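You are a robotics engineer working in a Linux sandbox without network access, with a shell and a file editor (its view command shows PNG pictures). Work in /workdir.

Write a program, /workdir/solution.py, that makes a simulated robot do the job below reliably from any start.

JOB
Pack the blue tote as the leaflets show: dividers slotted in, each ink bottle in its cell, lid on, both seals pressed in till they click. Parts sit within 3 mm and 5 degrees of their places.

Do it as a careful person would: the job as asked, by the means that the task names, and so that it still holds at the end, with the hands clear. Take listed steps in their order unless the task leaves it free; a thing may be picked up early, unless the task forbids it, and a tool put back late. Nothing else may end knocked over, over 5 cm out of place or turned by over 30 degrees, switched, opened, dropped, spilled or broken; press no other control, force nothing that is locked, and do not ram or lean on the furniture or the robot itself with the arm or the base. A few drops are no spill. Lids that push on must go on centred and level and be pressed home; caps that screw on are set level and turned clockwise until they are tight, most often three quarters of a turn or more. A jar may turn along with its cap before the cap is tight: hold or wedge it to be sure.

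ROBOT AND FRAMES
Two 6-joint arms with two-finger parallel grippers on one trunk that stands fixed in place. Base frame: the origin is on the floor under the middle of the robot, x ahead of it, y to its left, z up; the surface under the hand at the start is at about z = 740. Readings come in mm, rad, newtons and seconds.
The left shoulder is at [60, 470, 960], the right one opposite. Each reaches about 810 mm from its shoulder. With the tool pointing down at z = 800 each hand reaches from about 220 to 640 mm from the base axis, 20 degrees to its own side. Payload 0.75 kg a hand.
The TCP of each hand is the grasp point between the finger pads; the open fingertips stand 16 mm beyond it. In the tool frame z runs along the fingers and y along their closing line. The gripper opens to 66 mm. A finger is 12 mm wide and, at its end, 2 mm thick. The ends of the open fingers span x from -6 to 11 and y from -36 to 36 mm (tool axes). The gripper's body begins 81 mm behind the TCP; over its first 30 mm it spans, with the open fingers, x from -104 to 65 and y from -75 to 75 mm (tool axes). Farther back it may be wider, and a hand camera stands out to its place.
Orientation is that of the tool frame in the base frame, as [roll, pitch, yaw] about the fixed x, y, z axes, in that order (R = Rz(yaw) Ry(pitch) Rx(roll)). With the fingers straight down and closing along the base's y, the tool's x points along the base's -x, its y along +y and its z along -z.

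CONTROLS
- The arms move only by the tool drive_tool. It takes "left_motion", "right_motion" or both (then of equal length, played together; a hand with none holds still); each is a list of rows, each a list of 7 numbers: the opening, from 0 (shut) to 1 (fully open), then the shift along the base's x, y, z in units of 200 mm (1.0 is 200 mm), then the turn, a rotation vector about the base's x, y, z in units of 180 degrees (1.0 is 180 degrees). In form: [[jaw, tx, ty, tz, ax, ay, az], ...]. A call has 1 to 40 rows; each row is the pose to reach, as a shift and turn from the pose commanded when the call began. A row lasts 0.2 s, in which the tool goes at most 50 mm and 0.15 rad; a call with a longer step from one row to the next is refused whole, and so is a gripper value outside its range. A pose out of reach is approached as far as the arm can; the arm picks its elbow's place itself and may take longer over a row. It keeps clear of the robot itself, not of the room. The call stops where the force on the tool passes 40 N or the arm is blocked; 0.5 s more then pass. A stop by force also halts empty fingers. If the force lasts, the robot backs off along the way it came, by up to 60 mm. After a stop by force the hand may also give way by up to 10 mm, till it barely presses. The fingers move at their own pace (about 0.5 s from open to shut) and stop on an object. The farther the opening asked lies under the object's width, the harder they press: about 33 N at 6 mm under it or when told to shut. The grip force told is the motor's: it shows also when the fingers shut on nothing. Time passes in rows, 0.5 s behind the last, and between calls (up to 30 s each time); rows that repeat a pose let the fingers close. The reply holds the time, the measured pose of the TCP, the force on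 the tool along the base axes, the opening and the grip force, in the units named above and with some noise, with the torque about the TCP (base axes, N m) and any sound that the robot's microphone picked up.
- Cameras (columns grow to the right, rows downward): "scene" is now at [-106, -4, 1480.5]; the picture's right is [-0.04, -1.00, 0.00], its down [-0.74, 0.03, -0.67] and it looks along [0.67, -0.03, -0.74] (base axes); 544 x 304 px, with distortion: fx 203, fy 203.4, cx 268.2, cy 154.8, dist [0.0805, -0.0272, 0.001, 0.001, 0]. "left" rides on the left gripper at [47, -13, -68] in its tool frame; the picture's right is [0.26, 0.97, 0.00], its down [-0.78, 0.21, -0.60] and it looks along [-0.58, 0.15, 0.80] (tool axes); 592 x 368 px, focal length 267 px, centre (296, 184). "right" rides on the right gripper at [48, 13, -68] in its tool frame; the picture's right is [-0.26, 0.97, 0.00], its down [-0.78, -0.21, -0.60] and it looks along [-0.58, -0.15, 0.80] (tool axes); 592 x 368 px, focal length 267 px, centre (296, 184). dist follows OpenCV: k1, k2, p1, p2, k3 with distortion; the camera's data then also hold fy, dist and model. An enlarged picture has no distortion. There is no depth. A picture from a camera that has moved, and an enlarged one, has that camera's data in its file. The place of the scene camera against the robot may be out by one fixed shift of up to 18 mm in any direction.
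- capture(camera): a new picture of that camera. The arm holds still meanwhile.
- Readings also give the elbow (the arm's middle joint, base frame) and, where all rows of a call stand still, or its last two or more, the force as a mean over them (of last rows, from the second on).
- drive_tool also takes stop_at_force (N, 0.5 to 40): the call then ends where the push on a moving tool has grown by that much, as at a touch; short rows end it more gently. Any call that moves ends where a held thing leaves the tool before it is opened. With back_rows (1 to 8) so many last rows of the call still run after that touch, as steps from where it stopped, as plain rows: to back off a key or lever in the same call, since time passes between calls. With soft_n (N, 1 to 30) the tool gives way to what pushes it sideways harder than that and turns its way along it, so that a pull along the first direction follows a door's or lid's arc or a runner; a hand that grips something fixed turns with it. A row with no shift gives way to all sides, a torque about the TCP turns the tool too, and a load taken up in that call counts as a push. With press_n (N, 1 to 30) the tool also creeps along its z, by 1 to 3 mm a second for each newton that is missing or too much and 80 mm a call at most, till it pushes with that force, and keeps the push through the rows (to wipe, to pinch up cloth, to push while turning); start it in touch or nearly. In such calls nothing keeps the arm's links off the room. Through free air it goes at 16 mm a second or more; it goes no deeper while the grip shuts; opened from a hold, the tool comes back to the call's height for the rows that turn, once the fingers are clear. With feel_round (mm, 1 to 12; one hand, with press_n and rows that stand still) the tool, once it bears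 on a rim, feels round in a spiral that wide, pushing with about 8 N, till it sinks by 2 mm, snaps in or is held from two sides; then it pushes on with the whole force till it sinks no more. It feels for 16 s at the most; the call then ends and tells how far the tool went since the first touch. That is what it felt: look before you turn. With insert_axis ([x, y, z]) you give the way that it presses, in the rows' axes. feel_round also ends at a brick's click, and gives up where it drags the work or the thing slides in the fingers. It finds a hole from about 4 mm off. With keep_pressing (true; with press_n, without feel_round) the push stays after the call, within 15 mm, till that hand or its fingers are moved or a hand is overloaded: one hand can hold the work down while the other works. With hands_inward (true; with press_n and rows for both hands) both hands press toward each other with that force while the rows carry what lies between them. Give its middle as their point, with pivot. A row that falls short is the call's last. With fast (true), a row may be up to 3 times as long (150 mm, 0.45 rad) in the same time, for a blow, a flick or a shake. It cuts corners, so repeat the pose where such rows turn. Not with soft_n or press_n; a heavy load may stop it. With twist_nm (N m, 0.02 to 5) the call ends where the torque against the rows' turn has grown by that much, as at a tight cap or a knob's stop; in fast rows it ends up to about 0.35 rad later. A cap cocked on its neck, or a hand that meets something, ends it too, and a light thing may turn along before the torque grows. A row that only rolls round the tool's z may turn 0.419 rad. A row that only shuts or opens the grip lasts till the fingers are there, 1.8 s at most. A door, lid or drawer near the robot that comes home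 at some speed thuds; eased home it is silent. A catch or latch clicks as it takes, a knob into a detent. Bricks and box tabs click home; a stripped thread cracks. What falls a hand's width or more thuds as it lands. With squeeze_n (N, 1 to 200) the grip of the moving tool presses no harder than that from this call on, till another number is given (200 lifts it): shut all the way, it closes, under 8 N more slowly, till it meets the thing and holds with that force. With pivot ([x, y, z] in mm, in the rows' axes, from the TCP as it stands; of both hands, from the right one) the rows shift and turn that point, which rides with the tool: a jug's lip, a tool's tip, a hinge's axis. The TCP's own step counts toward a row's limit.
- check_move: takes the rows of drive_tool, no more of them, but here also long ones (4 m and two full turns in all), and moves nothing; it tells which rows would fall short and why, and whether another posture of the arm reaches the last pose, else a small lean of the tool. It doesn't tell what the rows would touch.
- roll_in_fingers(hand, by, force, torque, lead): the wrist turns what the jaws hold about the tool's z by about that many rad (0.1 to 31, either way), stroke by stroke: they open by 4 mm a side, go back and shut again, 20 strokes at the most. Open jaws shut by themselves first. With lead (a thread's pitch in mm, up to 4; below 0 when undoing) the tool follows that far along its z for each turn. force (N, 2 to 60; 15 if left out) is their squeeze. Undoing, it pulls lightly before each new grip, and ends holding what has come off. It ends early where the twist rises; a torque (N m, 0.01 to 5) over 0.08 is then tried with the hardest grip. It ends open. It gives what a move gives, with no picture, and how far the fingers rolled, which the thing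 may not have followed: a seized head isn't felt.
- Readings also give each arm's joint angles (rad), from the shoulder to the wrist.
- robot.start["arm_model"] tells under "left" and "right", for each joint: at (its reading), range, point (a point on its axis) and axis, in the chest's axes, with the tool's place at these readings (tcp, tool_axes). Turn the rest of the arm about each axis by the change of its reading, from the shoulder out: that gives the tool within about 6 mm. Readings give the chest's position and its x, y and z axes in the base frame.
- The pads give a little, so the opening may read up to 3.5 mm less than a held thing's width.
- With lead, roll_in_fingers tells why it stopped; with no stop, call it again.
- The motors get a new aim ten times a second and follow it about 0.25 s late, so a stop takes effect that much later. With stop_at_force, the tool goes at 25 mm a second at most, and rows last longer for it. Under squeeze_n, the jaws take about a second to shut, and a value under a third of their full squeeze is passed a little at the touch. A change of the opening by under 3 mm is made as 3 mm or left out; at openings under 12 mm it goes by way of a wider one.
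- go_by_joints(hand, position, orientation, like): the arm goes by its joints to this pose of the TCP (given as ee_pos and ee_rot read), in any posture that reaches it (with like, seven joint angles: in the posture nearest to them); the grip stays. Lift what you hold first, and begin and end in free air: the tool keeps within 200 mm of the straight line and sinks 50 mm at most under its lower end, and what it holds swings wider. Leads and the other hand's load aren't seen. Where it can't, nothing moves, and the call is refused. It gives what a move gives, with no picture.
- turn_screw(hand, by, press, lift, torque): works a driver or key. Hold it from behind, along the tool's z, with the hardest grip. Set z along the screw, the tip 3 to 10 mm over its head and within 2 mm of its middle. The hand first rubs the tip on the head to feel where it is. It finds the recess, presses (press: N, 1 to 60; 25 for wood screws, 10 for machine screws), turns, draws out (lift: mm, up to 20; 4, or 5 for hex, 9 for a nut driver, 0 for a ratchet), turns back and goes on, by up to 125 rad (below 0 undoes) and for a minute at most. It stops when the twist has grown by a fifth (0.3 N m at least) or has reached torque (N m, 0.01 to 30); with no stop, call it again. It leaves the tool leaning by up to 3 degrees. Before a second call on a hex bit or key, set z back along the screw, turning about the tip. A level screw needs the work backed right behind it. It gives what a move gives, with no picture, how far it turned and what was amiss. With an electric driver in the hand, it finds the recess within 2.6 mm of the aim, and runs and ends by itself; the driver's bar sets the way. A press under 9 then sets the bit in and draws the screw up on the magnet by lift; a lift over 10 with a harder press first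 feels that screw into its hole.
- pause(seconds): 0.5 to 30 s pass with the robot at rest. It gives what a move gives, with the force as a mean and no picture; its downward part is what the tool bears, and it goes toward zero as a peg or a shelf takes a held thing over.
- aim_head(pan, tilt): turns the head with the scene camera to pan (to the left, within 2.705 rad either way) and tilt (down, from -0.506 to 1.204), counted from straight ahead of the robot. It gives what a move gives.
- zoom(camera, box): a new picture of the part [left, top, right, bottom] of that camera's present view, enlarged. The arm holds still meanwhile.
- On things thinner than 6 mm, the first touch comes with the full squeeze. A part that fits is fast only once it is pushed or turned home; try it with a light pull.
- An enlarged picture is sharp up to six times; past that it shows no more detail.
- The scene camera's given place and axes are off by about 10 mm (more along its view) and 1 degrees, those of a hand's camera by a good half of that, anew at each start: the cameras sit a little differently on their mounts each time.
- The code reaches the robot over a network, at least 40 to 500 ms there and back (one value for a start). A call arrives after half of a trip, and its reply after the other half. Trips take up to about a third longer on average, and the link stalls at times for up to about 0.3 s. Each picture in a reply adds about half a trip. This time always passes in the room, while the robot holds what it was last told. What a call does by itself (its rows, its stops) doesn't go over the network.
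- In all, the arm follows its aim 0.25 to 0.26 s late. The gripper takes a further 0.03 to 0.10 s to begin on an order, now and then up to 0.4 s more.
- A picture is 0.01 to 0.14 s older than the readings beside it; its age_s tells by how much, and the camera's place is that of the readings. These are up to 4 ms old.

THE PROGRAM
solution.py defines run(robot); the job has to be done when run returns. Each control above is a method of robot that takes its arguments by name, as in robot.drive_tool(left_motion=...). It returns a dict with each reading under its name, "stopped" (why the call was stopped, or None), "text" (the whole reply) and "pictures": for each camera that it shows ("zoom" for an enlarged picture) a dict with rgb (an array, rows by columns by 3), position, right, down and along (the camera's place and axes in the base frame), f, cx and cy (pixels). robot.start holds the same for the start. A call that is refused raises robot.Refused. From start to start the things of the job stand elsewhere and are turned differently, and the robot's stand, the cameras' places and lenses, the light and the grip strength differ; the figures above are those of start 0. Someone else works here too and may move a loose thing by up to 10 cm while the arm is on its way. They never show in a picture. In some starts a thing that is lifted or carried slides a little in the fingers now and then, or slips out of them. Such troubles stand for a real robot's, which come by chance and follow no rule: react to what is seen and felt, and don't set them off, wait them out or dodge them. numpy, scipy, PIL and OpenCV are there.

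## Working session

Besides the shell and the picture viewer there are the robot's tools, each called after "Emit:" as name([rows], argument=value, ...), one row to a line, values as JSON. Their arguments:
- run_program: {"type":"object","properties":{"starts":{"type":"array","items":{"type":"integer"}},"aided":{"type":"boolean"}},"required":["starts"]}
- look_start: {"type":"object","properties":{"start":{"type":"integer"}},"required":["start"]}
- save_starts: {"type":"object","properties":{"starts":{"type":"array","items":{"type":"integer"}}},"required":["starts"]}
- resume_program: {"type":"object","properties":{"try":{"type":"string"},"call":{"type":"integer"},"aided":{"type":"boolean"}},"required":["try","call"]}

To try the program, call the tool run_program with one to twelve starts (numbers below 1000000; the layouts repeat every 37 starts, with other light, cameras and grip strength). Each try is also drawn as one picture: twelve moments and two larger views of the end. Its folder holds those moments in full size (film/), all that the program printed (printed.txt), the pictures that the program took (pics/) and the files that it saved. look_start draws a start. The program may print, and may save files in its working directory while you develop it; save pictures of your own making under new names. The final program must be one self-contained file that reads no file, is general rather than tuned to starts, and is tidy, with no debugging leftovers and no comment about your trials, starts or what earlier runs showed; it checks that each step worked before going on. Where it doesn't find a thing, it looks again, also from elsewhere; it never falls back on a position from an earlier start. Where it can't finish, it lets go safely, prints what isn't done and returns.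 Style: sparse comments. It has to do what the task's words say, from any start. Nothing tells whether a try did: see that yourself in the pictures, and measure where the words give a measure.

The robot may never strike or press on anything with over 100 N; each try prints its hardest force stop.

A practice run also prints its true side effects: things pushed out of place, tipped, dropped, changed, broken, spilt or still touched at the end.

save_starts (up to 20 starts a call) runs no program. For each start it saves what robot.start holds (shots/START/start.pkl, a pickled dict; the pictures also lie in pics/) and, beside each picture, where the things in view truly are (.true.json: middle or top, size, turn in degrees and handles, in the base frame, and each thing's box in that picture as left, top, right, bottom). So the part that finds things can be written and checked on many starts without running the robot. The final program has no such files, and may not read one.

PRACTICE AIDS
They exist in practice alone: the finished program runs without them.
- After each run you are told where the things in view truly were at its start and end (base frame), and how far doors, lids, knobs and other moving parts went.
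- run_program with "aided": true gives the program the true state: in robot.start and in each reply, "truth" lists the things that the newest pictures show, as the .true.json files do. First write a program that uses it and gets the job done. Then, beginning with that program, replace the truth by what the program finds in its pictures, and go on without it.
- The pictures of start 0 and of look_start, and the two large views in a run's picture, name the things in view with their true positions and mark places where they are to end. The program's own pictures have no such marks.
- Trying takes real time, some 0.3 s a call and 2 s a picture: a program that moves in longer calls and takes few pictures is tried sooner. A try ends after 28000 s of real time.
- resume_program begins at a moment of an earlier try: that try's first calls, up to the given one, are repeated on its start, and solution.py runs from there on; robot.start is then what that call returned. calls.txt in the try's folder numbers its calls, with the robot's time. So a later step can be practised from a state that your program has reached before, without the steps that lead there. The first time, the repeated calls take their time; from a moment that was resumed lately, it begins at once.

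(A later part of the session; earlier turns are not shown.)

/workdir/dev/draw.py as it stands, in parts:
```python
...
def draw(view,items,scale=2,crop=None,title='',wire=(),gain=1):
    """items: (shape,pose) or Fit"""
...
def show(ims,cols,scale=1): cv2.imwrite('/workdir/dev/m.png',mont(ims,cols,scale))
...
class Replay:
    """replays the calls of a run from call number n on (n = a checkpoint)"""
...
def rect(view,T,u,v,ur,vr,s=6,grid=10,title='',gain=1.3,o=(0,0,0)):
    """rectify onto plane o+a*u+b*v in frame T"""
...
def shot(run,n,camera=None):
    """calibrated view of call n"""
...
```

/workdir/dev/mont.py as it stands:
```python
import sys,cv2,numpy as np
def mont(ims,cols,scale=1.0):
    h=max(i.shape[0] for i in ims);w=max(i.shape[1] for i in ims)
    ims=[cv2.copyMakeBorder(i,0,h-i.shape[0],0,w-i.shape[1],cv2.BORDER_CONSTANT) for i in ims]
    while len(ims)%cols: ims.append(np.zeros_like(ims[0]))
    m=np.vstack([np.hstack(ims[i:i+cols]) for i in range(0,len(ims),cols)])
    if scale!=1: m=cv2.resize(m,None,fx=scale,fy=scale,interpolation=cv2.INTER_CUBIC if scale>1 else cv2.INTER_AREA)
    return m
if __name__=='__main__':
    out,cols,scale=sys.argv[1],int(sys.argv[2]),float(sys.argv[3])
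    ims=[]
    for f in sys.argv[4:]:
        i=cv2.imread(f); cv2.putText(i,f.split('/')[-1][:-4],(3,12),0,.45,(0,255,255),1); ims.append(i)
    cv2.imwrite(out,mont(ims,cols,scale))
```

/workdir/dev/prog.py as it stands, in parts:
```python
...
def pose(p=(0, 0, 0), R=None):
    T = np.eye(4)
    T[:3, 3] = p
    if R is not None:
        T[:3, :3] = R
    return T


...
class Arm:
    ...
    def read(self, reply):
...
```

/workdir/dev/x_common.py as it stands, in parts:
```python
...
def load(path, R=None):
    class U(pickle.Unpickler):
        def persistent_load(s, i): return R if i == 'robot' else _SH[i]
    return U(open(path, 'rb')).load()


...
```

View /workdir/dev/m.png

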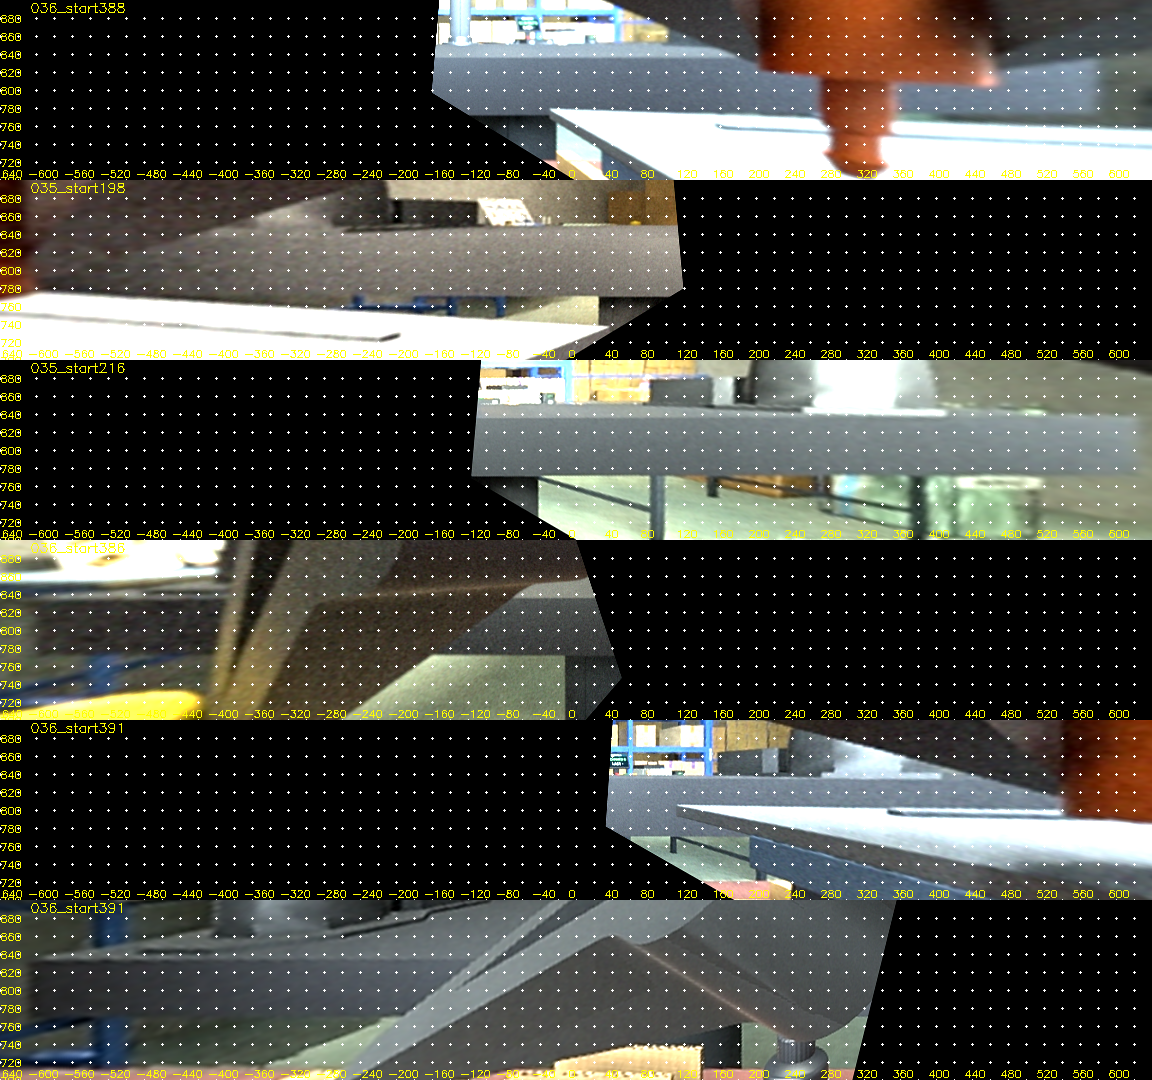

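```bash
cd /workdir && cat > /tmp/tr3.py <<'EOF'
exec(open('/workdir/dev/draw.py').read())
ims=[]
for run in ('036_start388','035_start198','035_start216','036_start386'):
    R=Replay(run)
    k=[i+1 for i,l in enumerate(R.log) if l[0]=='zoom' and l[1]['camera']=='scene' and l[1]['box'][2]-l[1]['box'][0]>150]
    v,room=shot(run,k[-1])
    print(run,k[-1],R.log[k[-1]-1][1], v.pose[:3,3])
    ims.append(rect(v,np.eye(4),-Y,X,(-100,500),(130,330),s=2,grid=10,gain=1.5,o=(0,0,837),title=run))
show(ims,1)
# table edge in hand views
EOF
python /tmp/tr3.py; python - <<'EOF'
import json,glob
t=json.load(open(sorted(glob.glob('/workdir/shots/300/pics/*scene*.true.json'))[0]))
print(json.dumps(t)[:1500])
EOF
```

```text
036_start388 1119 {'camera': 'scene', 'box': [268.7377693565633, 95.32663944718416, 480.6993092632404, 213.77573527738605]} [-123.16   10.33 1475.61]
035_start198 1016 {'camera': 'scene', 'box': [262.1668652623615, 102.07418166087234, 456.7565483711643, 210.81547516285036]} [-123.59   -8.57 1473.19]
035_start216 1489 {'camera': 'scene', 'box': [261.62135777178844, 105.14083743423366, 430.0783633041327, 199.27857581995545]} [-135.01   -3.8  1487.84]
036_start386 1027 {'camera': 'scene', 'box': [260.19538294915293, 105.89478762173937, 463.062146377189, 219.261508360936]} [-106.63   -6.71 1470.32]
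{"time_s": 0.0, "things": [{"name": "blue tote", "centre": [579.0, -58.0, 783.0], "size": [324.0, 140.0, 86.0], "yaw": -95.0, "tilt": 0, "foot_top_z": [740.0, 826.0], "box": [206, 116, 279, 153]}, {"name": "long divider", "centre": [401.0, -31.0, 774.0], "size": [250.0, 4.0, 52.0], "yaw": -90.0, "tilt": 0, "foot_top_z": [748.0, 800.0], "box": [213, 156, 273, 174]}, {"name": "short divider", "centre": [365.0, 47.0, 774.0], "size": [122.0, 4.0, 52.0], "yaw": -90.0, "tilt": 0, "foot_top_z": [748.0, 800.0], "box": [209, 170, 242, 183]}, {"name": "short divider", "centre": [366.0, -109.0, 774.0], "size": [122.0, 4.0, 52.0], "yaw": -90.0, "tilt": 0, "foot_top_z": [748.0, 800.0], "box": [249, 163, 278, 176]}, {"name": "short divider", "centre": [329.0, 46.0, 774.0], "size": [122.0, 4.0, 52.0], "yaw": -90.0, "tilt": 0, "foot_top_z": [748.0, 800.0], "box": [210, 177, 243, 191]}, {"name": "red ink bottle", "centre": [592.0, 224.0, 776.0], "size": [52.0, 52.0, 73.0], "yaw": -96.0, "tilt": 0, "foot_top_z": [740.0, 813.0], "box": [176, 138, 191, 152]}, {"name": "black ink bottle", "centre": [338.0, 165.0, 776.0], "size": [52.0, 52.0, 73.0], "yaw": -102.0, "tilt": 0, "foot_top_z": [740.0, 813.0], "box": [189, 180, 205, 198]}, {"name": "yellow ink bottle", "centre": [678.0, 181.0, 776.0], "size": [52.0, 52.0, 73.0], "yaw": 121.0, "tilt": 0, "foot_top_z": [740.0, 813.0], "box": [187, 122, 200, 138]}, {"name": "green ink bottle", "centre": [459.0, 381.0, 776.0], "size": [52.0, 52.0, 73.0], "y
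```

View /workdir/dev/m.png

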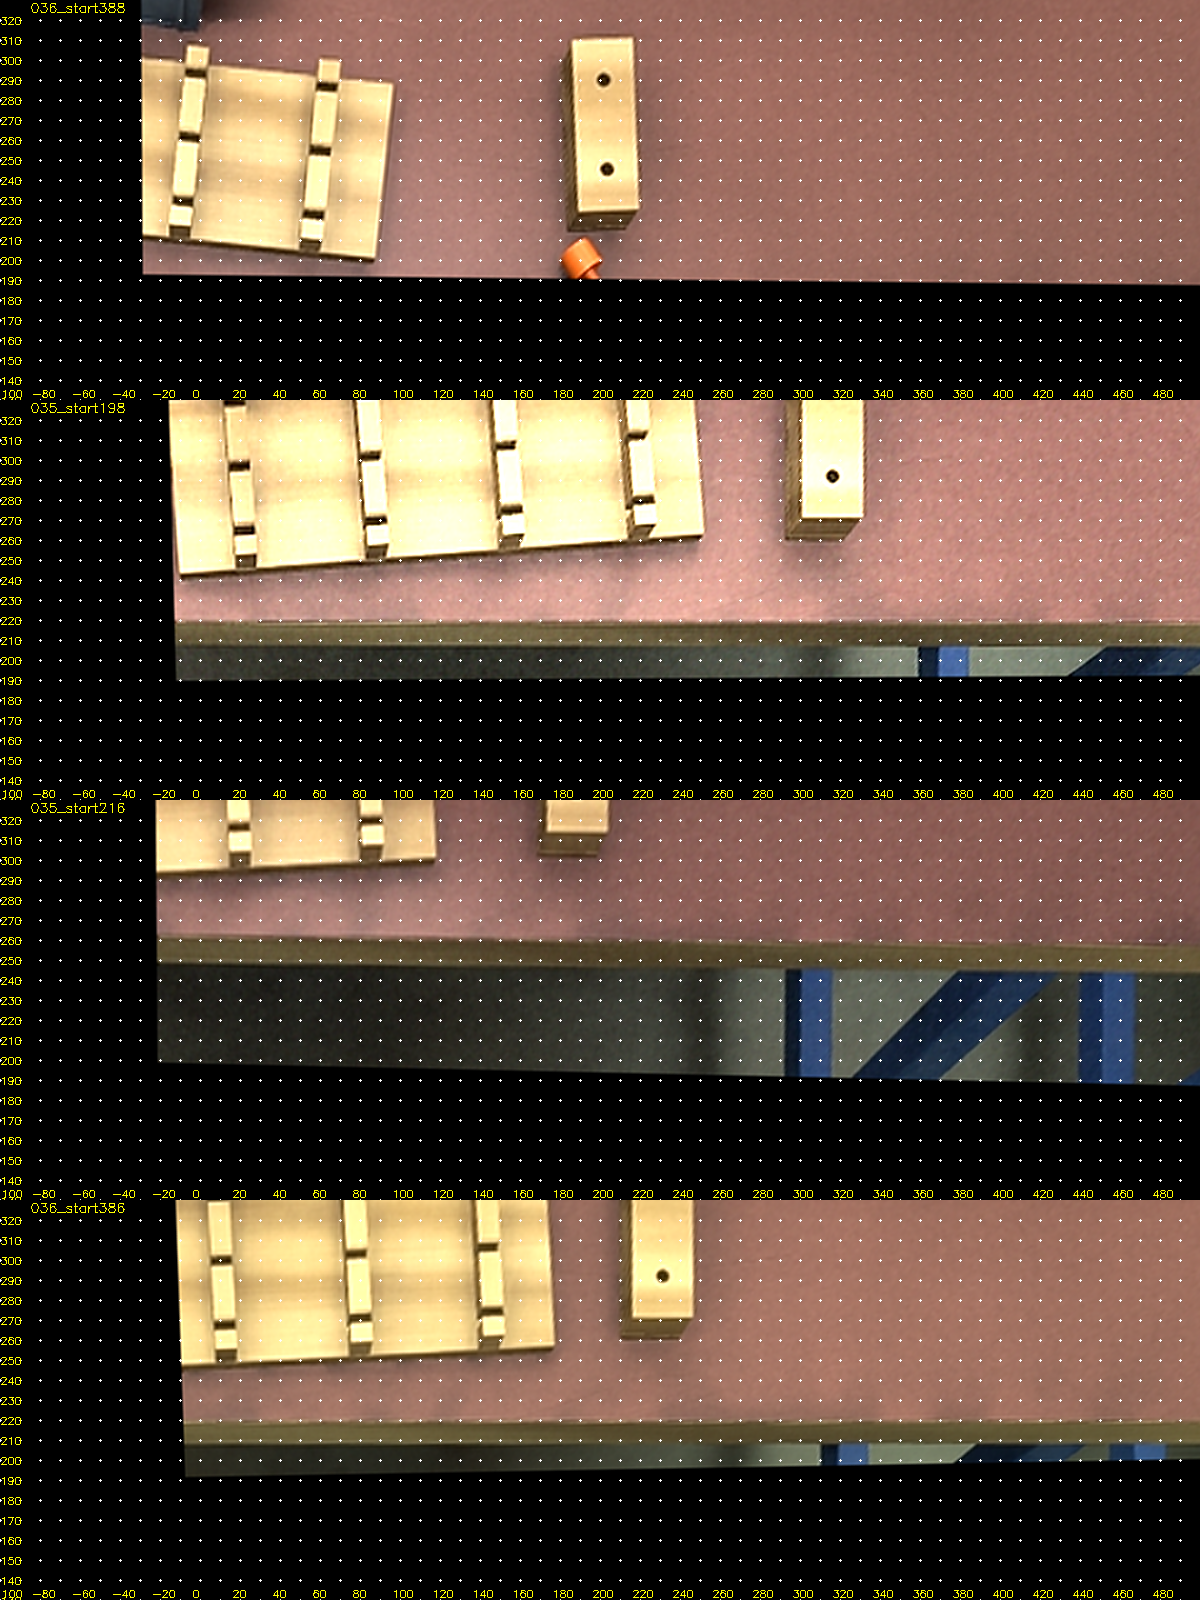

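```bash
cd /workdir && cat dev/offplan2.py; python - <<'EOF'
import json,glob
for s in range(300,337):
    th={}
    for f in glob.glob(f'/workdir/shots/{s}/pics/*.true.json'):
        for t in json.load(open(f))['things']: th[(t['name'],tuple(t['centre']))]=t
    g=lambda n:[(t['centre'][:2],t['yaw'],t['tilt']) for t in th.values() if n in t['name']]
    print(s%37,s,'holder',g('holder'),'seal',g('orange seal'),'rack',g('rack'),'tote',g('blue tote'))
EOF
```

```text
import sys,os,time; os.chdir('/workdir'); sys.path.insert(0,'dev')
from draw import *
from offplan import world,TB
def top(T,title=''):
    im=np.full((330,720,3),40,np.uint8)
    COL={'blue':(200,100,0),'card':(80,160,200),'grey':(150,150,150),'green':(0,200,0),'yellow':(0,220,220),'black':(90,90,90),'red':(0,0,220),'orange':(0,128,255),None:(60,60,60)}
    for t in T:
        for s in t.shape.solids:
            P=apply(t.pose,s.corners); uv=np.c_[360-P[:,1]/2,(830-P[:,0])/2]
            cv2.polylines(im,[cv2.convexHull(uv.astype(np.int32))],True,COL[t.shape.colour],1)
    for y in range(-600,601,200): cv2.putText(im,str(y),(int(360-y/2)-10,325),0,.35,(255,255,255))
    for x in range(300,801,100): cv2.putText(im,str(x),(0,int((830-x)/2)+3),0,.35,(255,255,255))
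    cv2.putText(im,title,(40,12),0,.45,(0,255,255)); return im
def play(s):
    T=world(s,np.random.default_rng(s)); t0=time.time(); log=[]; left=[]
    for n in range(45):
        P=Planner(T,TB)
        if not P.todo: break
        dump(T,'/tmp/plan_%d_%d.pkl'%(s,n)); m=P.next(left)
        if not m: log.append('STUCK %s'%[PLACES[k][1].name for k in P.now]); dump(T,'/tmp/stuck_%d.pkl'%s); break
        t=m.thing
        if isinstance(m,Push): t.pose=shifted(t.pose,m.step*(1-5/norm(m.step))); log.append('PUSH'); continue
        left=left+[P.tote.pose] if t is P.top else [] if m.place is not None else left
        if t.shape is LID and t.place is not None: m.goal=m.goal@inv(PLACES[t.place][2]); t=P.tote
        t.pose=m.goal; t.place=m.place; t.group=TOTE if t.place is not None or t.shape is TOTE else None
        if t.shape is TOTE:
            for o in T:
                if o.place is not None: o.pose=t.pose@PLACES[o.place][2]
            log.append('T(%d,%d,%d)'%(*t.pose[:2,3],yaw_of(t.pose)/DEG))
        else: log.append(m.hand[0].upper()+t.name[:2]+('%.0f'%m.cost if m.place is not None else '^' if m.goal[2,3]>800 else '~'))
    print(s,len(log),' '.join(log),'%.0fs'%(time.time()-t0),flush=True)
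if __name__=='__main__':
    for s in eval(sys.argv[1]): play(s)
4 300 holder [] seal [([448.0, -201.0], 30.0, 91), ([530.0, -273.0], 128.0, 91)] rack [] tote [([579.0, -58.0], -95.0, 0)]
5 301 holder [] seal [([499.0, -259.0], -40.0, 91), ([323.0, -286.0], 5.0, 91)] rack [] tote [([511.0, -44.0], -89.0, 0)]
6 302 holder [] seal [([430.0, -249.0], 25.0, 91), ([517.0, -226.0], -173.0, 91)] rack [] tote [([528.0, -9.0], 91.0, 0)]
7 303 holder [] seal [([286.0, -36.0], 65.0, 91), ([523.0, -164.0], 147.0, 91)] rack [] tote [([523.0, 74.0], -97.0, 0)]
8 304 holder [] seal [([352.0, -299.0], 150.0, 91), ([451.0, -305.0], 4.0, 91)] rack [] tote [([535.0, -85.0], -84.0, 0)]
9 305 holder [] seal [([296.0, -410.0], 38.0, 91), ([459.0, -373.0], 0.0, 91)] rack [] tote [([622.0, -193.0], 91.0, 0)]
10 306 holder [] seal [([629.0, -392.0], -82.0, 91), ([673.0, -141.0], 84.0, 91)] rack [] tote [([522.0, -148.0], -98.0, 0)]
11 307 holder [] seal [([506.0, -250.0], -63.0, 91), ([386.0, -362.0], -160.0, 91)] rack [] tote [([648.0, -161.0], 78.0, 0)]
12 308 holder [] seal [([288.0, -26.0], -148.0, 91), ([302.0, -280.0], 111.0, 91)] rack [] tote [([532.0, -106.0], 100.0, 0)]
13 309 holder [] seal [([300.0, -433.0], 67.0, 91)] rack [([357.0, -135.0], -86.0, 0)] tote [([520.0, -173.0], -88.0, 0)]
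14 310 holder [] seal [([352.0, -306.0], -51.0, 91), ([302.0, -324.0], -169.0, 91)] rack [] tote [([529.0, -151.0], 99.0, 0)]
15 311 holder [] seal [([294.0, -372.0], -172.0, 91), ([592.0, -281.0], -131.0, 91)] rack [] tote [([470.0, -200.0], -96.0, 0)]
16 312 holder [] seal [([354.0, -405.0], -92.0, 91), ([438.0, -137.0], 62.0, 91)] rack [] tote [([540.0, -50.0], -90.0, 0)]
17 313 holder [] seal [([596.0, -172.0], -136.0, 91), ([311.0, -242.0], 99.0, 91)] rack [] tote [([528.0, 57.0], -85.0, 0)]
18 314 holder [] seal [([239.0, -224.0], 122.0, 91), ([349.0, -147.0], -14.0, 91)] rack [] tote [([481.0, -73.0], 89.0, 0)]
19 315 holder [] seal [([375.0, -207.0], 147.0, 91), ([308.0, -272.0], -3.0, 91)] rack [] tote [([535.0, 6.0], -100.0, 0)]
20 316 holder [] seal [([645.0, -206.0], -160.0, 91), ([470.0, -235.0], -5.0, 91)] rack [] tote [([564.0, 1.0], 75.0, 0)]
21 317 holder [] seal [([286.0, -123.0], -22.0, 91), ([293.0, -243.0], -10.0, 91)] rack [] tote [([499.0, 41.0], -92.0, 0)]
22 318 holder [] seal [([390.0, -213.0], 102.0, 91), ([268.0, -359.0], -59.0, 91)] rack [] tote [([490.0, -50.0], -90.0, 0)]
23 319 holder [] seal [([476.0, -153.0], 116.0, 91), ([604.0, -164.0], -122.0, 91)] rack [] tote [([497.0, 72.0], 90.0, 0)]
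24 320 holder [] seal [([465.0, -257.0], -68.0, 91), ([292.0, -317.0], 117.0, 91)] rack [] tote [([560.0, -27.0], -88.0, 0)]
25 321 holder [] seal [([565.0, -266.0], -31.0, 91), ([390.0, -355.0], -95.0, 91)] rack [] tote [([563.0, -55.0], -92.0, 0)]
26 322 holder [] seal [([412.0, -239.0], -30.0, 91), ([353.0, -360.0], 170.0, 91)] rack [] tote [([576.0, -44.0], 97.0, 0)]
27 323 holder [] seal [([565.0, -175.0], 14.0, 91), ([400.0, -130.0], -10.0, 91)] rack [] tote [([516.0, 33.0], -85.0, 0)]
28 324 holder [([365.0, -355.0], -90.0, 0)] seal [([284.0, -30.0], -58.0, 91)] rack [] tote [([516.0, -155.0], -89.0, 0)]
29 325 holder [] seal [([290.0, -177.0], 106.0, 91), ([476.0, -287.0], 50.0, 91)] rack [] tote [([513.0, -46.0], -94.0, 0)]
30 326 holder [] seal [([582.0, -320.0], -11.0, 91), ([446.0, -54.0], 31.0, 91)] rack [] tote [([563.0, -69.0], -94.0, 0)]
31 327 holder [] seal [([411.0, -179.0], 152.0, 91), ([380.0, -267.0], 107.0, 91)] rack [] tote [([577.0, -2.0], -93.0, 0)]
32 328 holder [] seal [([360.0, -265.0], 165.0, 91), ([420.0, -256.0], -159.0, 91)] rack [] tote [([475.0, -1.0], -86.0, 0)]
33 329 holder [] seal [([444.0, -133.0], 100.0, 91), ([352.0, -257.0], -29.0, 91)] rack [] tote [([583.0, -27.0], -106.0, 0)]
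34 330 holder [] seal [([454.0, -353.0], 8.0, 91), ([445.0, -229.0], 2.0, 91)] rack [] tote [([540.0, -150.0], -90.0, 0)]
35 331 holder [] seal [([485.0, -168.0], 85.0, 91), ([282.0, -48.0], 83.0, 91)] rack [] tote [([521.0, 45.0], -86.0, 0)]
36 332 holder [] seal [([298.0, -154.0], -75.0, 91), ([551.0, -181.0], -55.0, 91)] rack [] tote [([523.0, 59.0], -99.0, 0)]
0 333 holder [] seal [([637.0, -353.0], 12.0, 91), ([430.0, -330.0], -75.0, 91)] rack [] tote [([548.0, -141.0], -97.0, 0)]
1 334 holder [] seal [([347.0, -148.0], -8.0, 91), ([575.0, -263.0], 80.0, 91)] rack [] tote [([540.0, -50.0], -90.0, 0)]
2 335 holder [] seal [([289.0, 79.0], 2.0, 91), ([543.0, -157.0], 151.0, 91)] rack [] tote [([540.0, 50.0], -90.0, 0)]
3 336 holder [] seal [([513.0, -147.0], -47.0, 91), ([435.0, -190.0], 122.0, 91)] rack [] tote [([483.0, 61.0], -93.0, 0)]
```

```bash
cd /workdir && cat dev/offplan.py | head -50; cat dev/ed.py; cat dev/x_common.py dev/x_spy.py
```

```text
import sys,os,time; os.chdir('/workdir'); sys.path.insert(0,'dev')
from prog import *
from layouts import things
def world(s,rng):
    out=[]
    for t in things(s):
        n=t['name']; c=t['centre']; yaw=t['yaw']*DEG
        if 'blue' in n: out.append(Thing(TOTE,flat(c[0],c[1],wrap(yaw-np.pi/2,np.pi)+np.pi/2)))
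        elif 'long' in n:
            out.append(Thing(LONG,flat(c[0],c[1],yaw,748))); R=flat(c[0],c[1],wrap(yaw+np.pi/2,np.pi)-np.pi/2)@pose((0,-36,0))
            out+= [Thing(RACK,R),Thing(HOLDER,R@flat(198,0,np.pi/2,0))]
        elif 'short' in n: out.append(Thing(SHORT,flat(c[0],c[1],yaw,748)))
        elif 'bottle' in n: out.append(Thing(BOTTLE[n.split()[0]],flat(c[0],c[1],0)))
        elif 'lid' in n: out.append(Thing(LID,flat(c[0],c[1],yaw)))
        elif 'seal' in n: out.append(Thing(SEAL,flat(c[0],c[1],yaw+np.pi)@pose((-6,0,0))@LYING[SEAL]))
    hold=[t for t in out if t.shape is HOLDER][0]
    if any(min(s.distance(apply(inv(hold.pose)@t.pose,t.shape.skin)).min() for s in HOLDER.solids)<10 for t in out if t is not hold): out.remove(hold)
    if sum(t.shape is SEAL for t in out)<2: out.append(Thing(SEAL,flat(300,-480,1)@LYING[SEAL]))
    return out
inl=np.zeros(MAP.shape[:2],np.uint8); inl[(MAP[...,0]>235)&(MAP[...,0]<760)&(np.abs(MAP[...,1])<680)]=1
TB=Table(2*cv2.distanceTransform(np.pad(inl,1),cv2.DIST_L2,3)[1:-1,1:-1],760)
if __name__=='__main__':
  for s in eval(sys.argv[1]):
    T=world(s,np.random.default_rng(s)); t0=time.time(); log=[]; worst=0
    for n in range(45):
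        P=Planner(T,TB)
        if not P.todo: break
        m=P.next()
        if m is None: log.append('STUCK %s'%[PLACES[k][1].name for k in P.now]); break
        t=m.thing; t.pose=m.goal; t.place=m.place; t.group=TOTE if t.place is not None or t.shape is TOTE else None
        if t.shape is TOTE:
            for o in T:
                if o.place is not None: o.pose=t.pose@PLACES[o.place][2]
            log.append('T(%d,%d,%d)'%(*t.pose[:2,3],yaw_of(t.pose)/DEG))
        else: log.append(m.hand[0].upper()+t.name[:2]+('%.0f'%m.cost if m.place is not None else '^' if m.goal[2,3]>800 else '~'))
    print(s,len(log),' '.join(log),'%.0fs'%(time.time()-t0),flush=True)
def sub(p,*pairs):
    p='/workdir/'+p; s=open(p).read()
    for a,b in pairs:
        assert s.count(a)>=1,(p,a); s=s.replace(a,b)
    open(p,'w').write(s)
def cut(p,a,b,new):
    p='/workdir/'+p; s=open(p).read(); i=s.index(a); j=s.index(b,i) if b else len(s); open(p,'w').write(s[:i]+new+s[j:])
import types, sys, copyreg
_m = types.ModuleType('prog'); _m.__dict__.update(globals()); sys.modules['prog'] = _m
for _c in list(globals().values()):
    if isinstance(_c, type) and _c.__module__ == __name__: _c.__module__ = 'prog'
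_SH = {s.name: s for s in [TOTE, SEAL, LID, RACK, HOLDER, LONG, SHORT, TRUNK, FOREARM] + list(BOTTLE.values())}


class _P(pickle.Pickler):
    def persistent_id(s, o):
        if isinstance(o, Shape) and _SH.get(o.name) is o: return o.name
        if type(o).__name__ == 'Rec': return 'robot'


def dump(o, path):
    with open(path, 'wb') as f: _P(f).dump(o)


def load(path, R=None):
    class U(pickle.Unpickler):
        def persistent_load(s, i): return R if i == 'robot' else _SH[i]
    return U(open(path, 'rb')).load()


def cube(c, r):
    return np.asarray(c, float) + np.array(list(itertools.product((-r, r), repeat=3)))


def checkpoint(room):
    R = room.robot
    n = R.base + len([1 for l in R.log if not isinstance(l[2], str)])
    last = room.last
    for v in last or []: v.maps = {}
    dump(room, 'room%d.pkl' % n)
    return n


def restore(R, run, n):
    import glob
    R.base = n
    return load(glob.glob('/workdir/runs/%s/room%d.pkl' % (run, n))[0], R)


KEY = {'rack': 'rack', 'holder': 'holder', 'lid': 'lid', 'tote': 'blue', 'seal': 'orange'}


def true_of(R, t):
    key, c = KEY.get(t.name, t.name.split()[0]), apply(t.pose, t.shape.middle)
    near = [o for o in R.truth or [] if key in o['name'] and not (key == 'orange' and 'holder' in o['name'])]
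    return min(near, key=lambda o: norm(np.array(o['centre']) - c)) if near else None


def compare(room, R):
    """errors of the world model against the newest truth"""
    out = []
    for t in room.things:
        o = true_of(R, t)
        if o: out.append('%s%s' % (t.name[:3], (apply(t.pose, t.shape.middle) - o['centre']).round().astype(int)))
    return ' '.join(out)


def spy(R):
    """logs the fits and the steps, and keeps a drawing of each fit"""
    os.makedirs('fits', exist_ok=True)
    init, count = Fit.__init__, [0]
    def fit_init(s, shape, prior, doubt, views, but=None):
        init(s, shape, prior, doubt, views, but)
        if not R.__dict__.get('verbose'): return
        count[0] += 1
        d = gap(prior @ pose(shape.middle), s.pose @ pose(shape.middle)); d[3:] /= DEG
        sd = np.sqrt(np.diag(moved(s.doubt, pose(shape.middle)))) * [1, 1, 1, 57, 57, 57] if s.count else ''
        R.say('   fit%d %s %s n%s s%.2f d%s sd%s' % (count[0], shape.name[:6], '+'.join(v.camera[0] for v in views), s.matched, s.share, d, sd))
        for k, v in enumerate(views):
            im = cv2.resize(v.rgb[:, :, ::-1].astype(np.uint8), None, fx=1.5, fy=1.5, interpolation=cv2.INTER_CUBIC)
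            E = s.visible(v)
            for p in v.project(apply(s.pose, E[:, :3])) * 1.5:
                cv2.circle(im, (int((p[0] - .5) * 16), int((p[1] - .5) * 16)), 14, (0, 255, 0) if shape.colour != 'green' else (255, 0, 255), -1, cv2.LINE_AA, 4)
            cv2.imwrite('fits/%d_%d.jpg' % (count[0], k), im)
    Fit.__init__ = fit_init
    def wrap_method(cls, name, show):
        f = getattr(cls, name)
        def g(s, *a, **k):
            r = f(s, *a, **k)
            if R.__dict__.get('verbose'): R.say('  ', name, show(s, a, r))
            return r
        setattr(cls, name, g)
    wrap_method(Arm, 'grip', lambda s, a, r: '%.1f %s' % (r, rel(last[0], s) if last[0] and a[0] else ''))
    last = [None, None]
    def rel(s, arm):
        if arm.hand in s.held: last[:] = s, s.held[arm.hand][0]
        thing = last[1]
        if not thing or thing.place is None and arm.hand not in s.held: return ''
        o, t = true_of(R, thing), true_of(R, s.tote)
        if not (o and t): return ''
        T = flat(*t['centre'][:2], yaw_of(s.tote.pose))
        return 'true%s tilt%s' % (apply(inv(T), o['centre']), o['tilt'])
    wrap_method(Packer, 'bring', lambda s, a, r: 'h%d miss%s F%s %s' % (a[2], (a[0].tool() - s.aim(*a[:4]))[:3, 3], a[0].force, rel(s, a[0])))
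    wrap_method(Packer, 'withdraw', lambda s, a, r: rel(s, a[0]))
    follow = Arm.follow
    def fol(s, path, *a, **k):
        r = follow(s, path, *a, **k)
        if s.load < 0: R.say('   push %.0f' % (-9.81 * s.load), (s.tool() - forward(s.hand, path[-1] + s.offset))[:3, 3], s.force, [(o['centre'], o['tilt']) for o in R.truth or [] if ('lid' in o['name'] or 'orange' in o['name']) and o['centre'][2] > 790])
        return r
    Arm.follow = fol


def describe(m):
    if isinstance(m, Push): return '%s PUSH %s %s by %s' % (m.hand, m.thing.name, m.thing.pose[:2, 3].round(), m.step.round())
    T, G = m.thing.pose @ m.take, m.goal @ m.leave
    return '%s %s %s->%s place %s cost %.1f tilt %d,%d' % (m.hand, m.thing.name, m.thing.pose[:2, 3].round(), m.goal[:2, 3].round(), m.place, m.cost,
                                                           np.arccos(min(1, -T[2, 2])) / DEG, np.arccos(min(1, -G[2, 2])) / DEG)


def report(room, R, thing):
    """true pose of a thing in the tote's true frame"""
    R.capture(camera='scene')
    o, t = true_of(R, thing), true_of(R, room.tote)
    if o and t:
        T = flat(*t['centre'][:2], yaw_of(room.tote.pose) + wrap(t['yaw'] * DEG - yaw_of(room.tote.pose), np.pi))
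        at = apply(inv(T), o['centre']) - apply(PLACES[thing.place][2], thing.shape.middle) if thing.place is not None else o['centre'] - apply(thing.pose, thing.shape.middle)
        R.say('   TRUE', thing.name, at, 'tilt', o.get('tilt'), 'yaw', round(wrap(o['yaw'] - t['yaw'], 90), 1), 'tote', t['centre'], t['yaw'])
```

```bash
cd /workdir && ls runs/036_start389/fits | sed -n 1,400p | tr '\n' ' ' | cut -c1-1500; grep -n "MOVE\|TROUBLE\|CHECKPOINT" runs/036_start389/log.txt | head -60
```

```text
100_0.jpg 100_1.jpg 100_2.jpg 101_0.jpg 102_0.jpg 103_0.jpg 104_0.jpg 104_1.jpg 104_2.jpg 105_0.jpg 105_1.jpg 105_2.jpg 106_0.jpg 107_0.jpg 108_0.jpg 109_0.jpg 109_1.jpg 109_2.jpg 10_0.jpg 110_0.jpg 110_1.jpg 110_2.jpg 111_0.jpg 112_0.jpg 113_0.jpg 114_0.jpg 115_0.jpg 116_0.jpg 117_0.jpg 118_0.jpg 119_0.jpg 11_0.jpg 120_0.jpg 121_0.jpg 121_1.jpg 121_2.jpg 122_0.jpg 122_1.jpg 122_2.jpg 123_0.jpg 124_0.jpg 125_0.jpg 126_0.jpg 126_1.jpg 126_2.jpg 127_0.jpg 127_1.jpg 127_2.jpg 128_0.jpg 129_0.jpg 12_0.jpg 130_0.jpg 131_0.jpg 131_1.jpg 131_2.jpg 132_0.jpg 132_1.jpg 132_2.jpg 133_0.jpg 134_0.jpg 135_0.jpg 136_0.jpg 137_0.jpg 138_0.jpg 138_1.jpg 138_2.jpg 139_0.jpg 139_1.jpg 139_2.jpg 13_0.jpg 140_0.jpg 141_0.jpg 142_0.jpg 143_0.jpg 143_1.jpg 143_2.jpg 144_0.jpg 144_1.jpg 144_2.jpg 145_0.jpg 146_0.jpg 147_0.jpg 148_0.jpg 148_1.jpg 148_2.jpg 149_0.jpg 149_1.jpg 149_2.jpg 14_0.jpg 150_0.jpg 151_0.jpg 152_0.jpg 153_0.jpg 154_0.jpg 155_0.jpg 155_1.jpg 155_2.jpg 156_0.jpg 156_1.jpg 156_2.jpg 157_0.jpg 158_0.jpg 159_0.jpg 15_0.jpg 160_0.jpg 160_1.jpg 160_2.jpg 161_0.jpg 161_1.jpg 161_2.jpg 162_0.jpg 163_0.jpg 164_0.jpg 165_0.jpg 165_1.jpg 165_2.jpg 166_0.jpg 166_1.jpg 166_2.jpg 167_0.jpg 168_0.jpg 169_0.jpg 16_0.jpg 170_0.jpg 171_0.jpg 172_0.jpg 172_1.jpg 172_2.jpg 173_0.jpg 173_1.jpg 173_2.jpg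 174_0.jpg 175_0.jpg 176_0.jpg 177_0.jpg 177_1.jpg 177_2.jpg 178_0.jpg 178_1.jpg 178_2.jpg 179_0.jpg 17_0.jpg 180_0.jpg 181_0.jpg 182_0.jpg 182_1.jpg 182_2.jpg 183_0.jpg 183_1.jpg 183_2.jpg 184_0.jp
3:CHECKPOINT 44 t 114.1
7:MOVE left black bottle [467. 225.]->[610. 340.] place None cost 4.4 tilt 9,8 cpu 21 lacking []
20:CHECKPOINT 94 t 195.6
24:MOVE left tote [540.   4.]->[500. 160.] place None cost 0.8 tilt 17,18 cpu 2 lacking []
32:CHECKPOINT 128 t 262.0
36:MOVE left green bottle [453. 331.]->[430. 360.] place None cost 4.1 tilt 9,8 cpu 2 lacking []
49:CHECKPOINT 158 t 314.6
53:MOVE left long divider [393.  65.]->[506. 161.] place 0 cost 0.4 tilt 0,0 cpu 1 lacking []
85:CHECKPOINT 217 t 414.0
91:MOVE left short divider [326. 147.]->[507. 161.] place 1 cost 0.2 tilt 9,8 cpu 2 lacking []
123:CHECKPOINT 277 t 516.2
129:MOVE left short divider [362. 144.]->[510. 224.] place 2 cost 0.2 tilt 9,8 cpu 1 lacking []
161:CHECKPOINT 328 t 603.3
167:MOVE left short divider [351. -12.]->[503.  97.] place 3 cost 0.6 tilt 9,8 cpu 2 lacking []
199:CHECKPOINT 378 t 690.7
205:MOVE left tote [507. 161.]->[500.  40.] place None cost 0.2 tilt 8,8 cpu 2 lacking []
213:CHECKPOINT 411 t 753.2
217:MOVE left black bottle [611. 341.]->[471.  77.] place 9 cost 0.2 tilt 17,16 cpu 1 lacking []
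241:CHECKPOINT 458 t 833.2
247:MOVE left yellow bottle [533. 470.]->[462.  13.] place 7 cost 0.4 tilt 24,23 cpu 2 lacking []
271:CHECKPOINT 515 t 932.0
277:MOVE left red bottle [446. 450.]->[480. 141.] place 11 cost 0.4 tilt 0,0 cpu 2 lacking []
301:CHECKPOINT 564 t 1015.5
307:MOVE left yellow bottle [357. 422.]->[535.  68.] place 6 cost 0.5 tilt 23,23 cpu 2 lacking []
331:CHECKPOINT 620 t 1118.1
337:MOVE left green bottle [430. 360.]->[544. 132.] place 4 cost 0.9 tilt 23,23 cpu 2 lacking []
361:CHECKPOINT 670 t 1211.6
367:MOVE left black bottle [333. 301.]->[526.   4.] place 8 cost 1.1 tilt 30,30 cpu 2 lacking []
421:TROUBLE the black bottle does not go in
423:CHECKPOINT 774 t 1402.7
426:MOVE left black bottle [405. 267.]->[526.   4.] place 8 cost 0.9 tilt 42,30 cpu 1 lacking []
476:TROUBLE the black bottle does not go in
478:CHECKPOINT 875 t 1583.1
481:MOVE left black bottle [403. 267.]->[526.   4.] place 8 cost 0.6 tilt 42,30 cpu 1 lacking []
531:TROUBLE the black bottle does not go in
533:CHECKPOINT 995 t 1795.2
536:MOVE left black bottle [405. 266.]->[526.   4.] place 8 cost 0.9 tilt 42,30 cpu 1 lacking []
582:TROUBLE the black bottle is not seen in the hand
```

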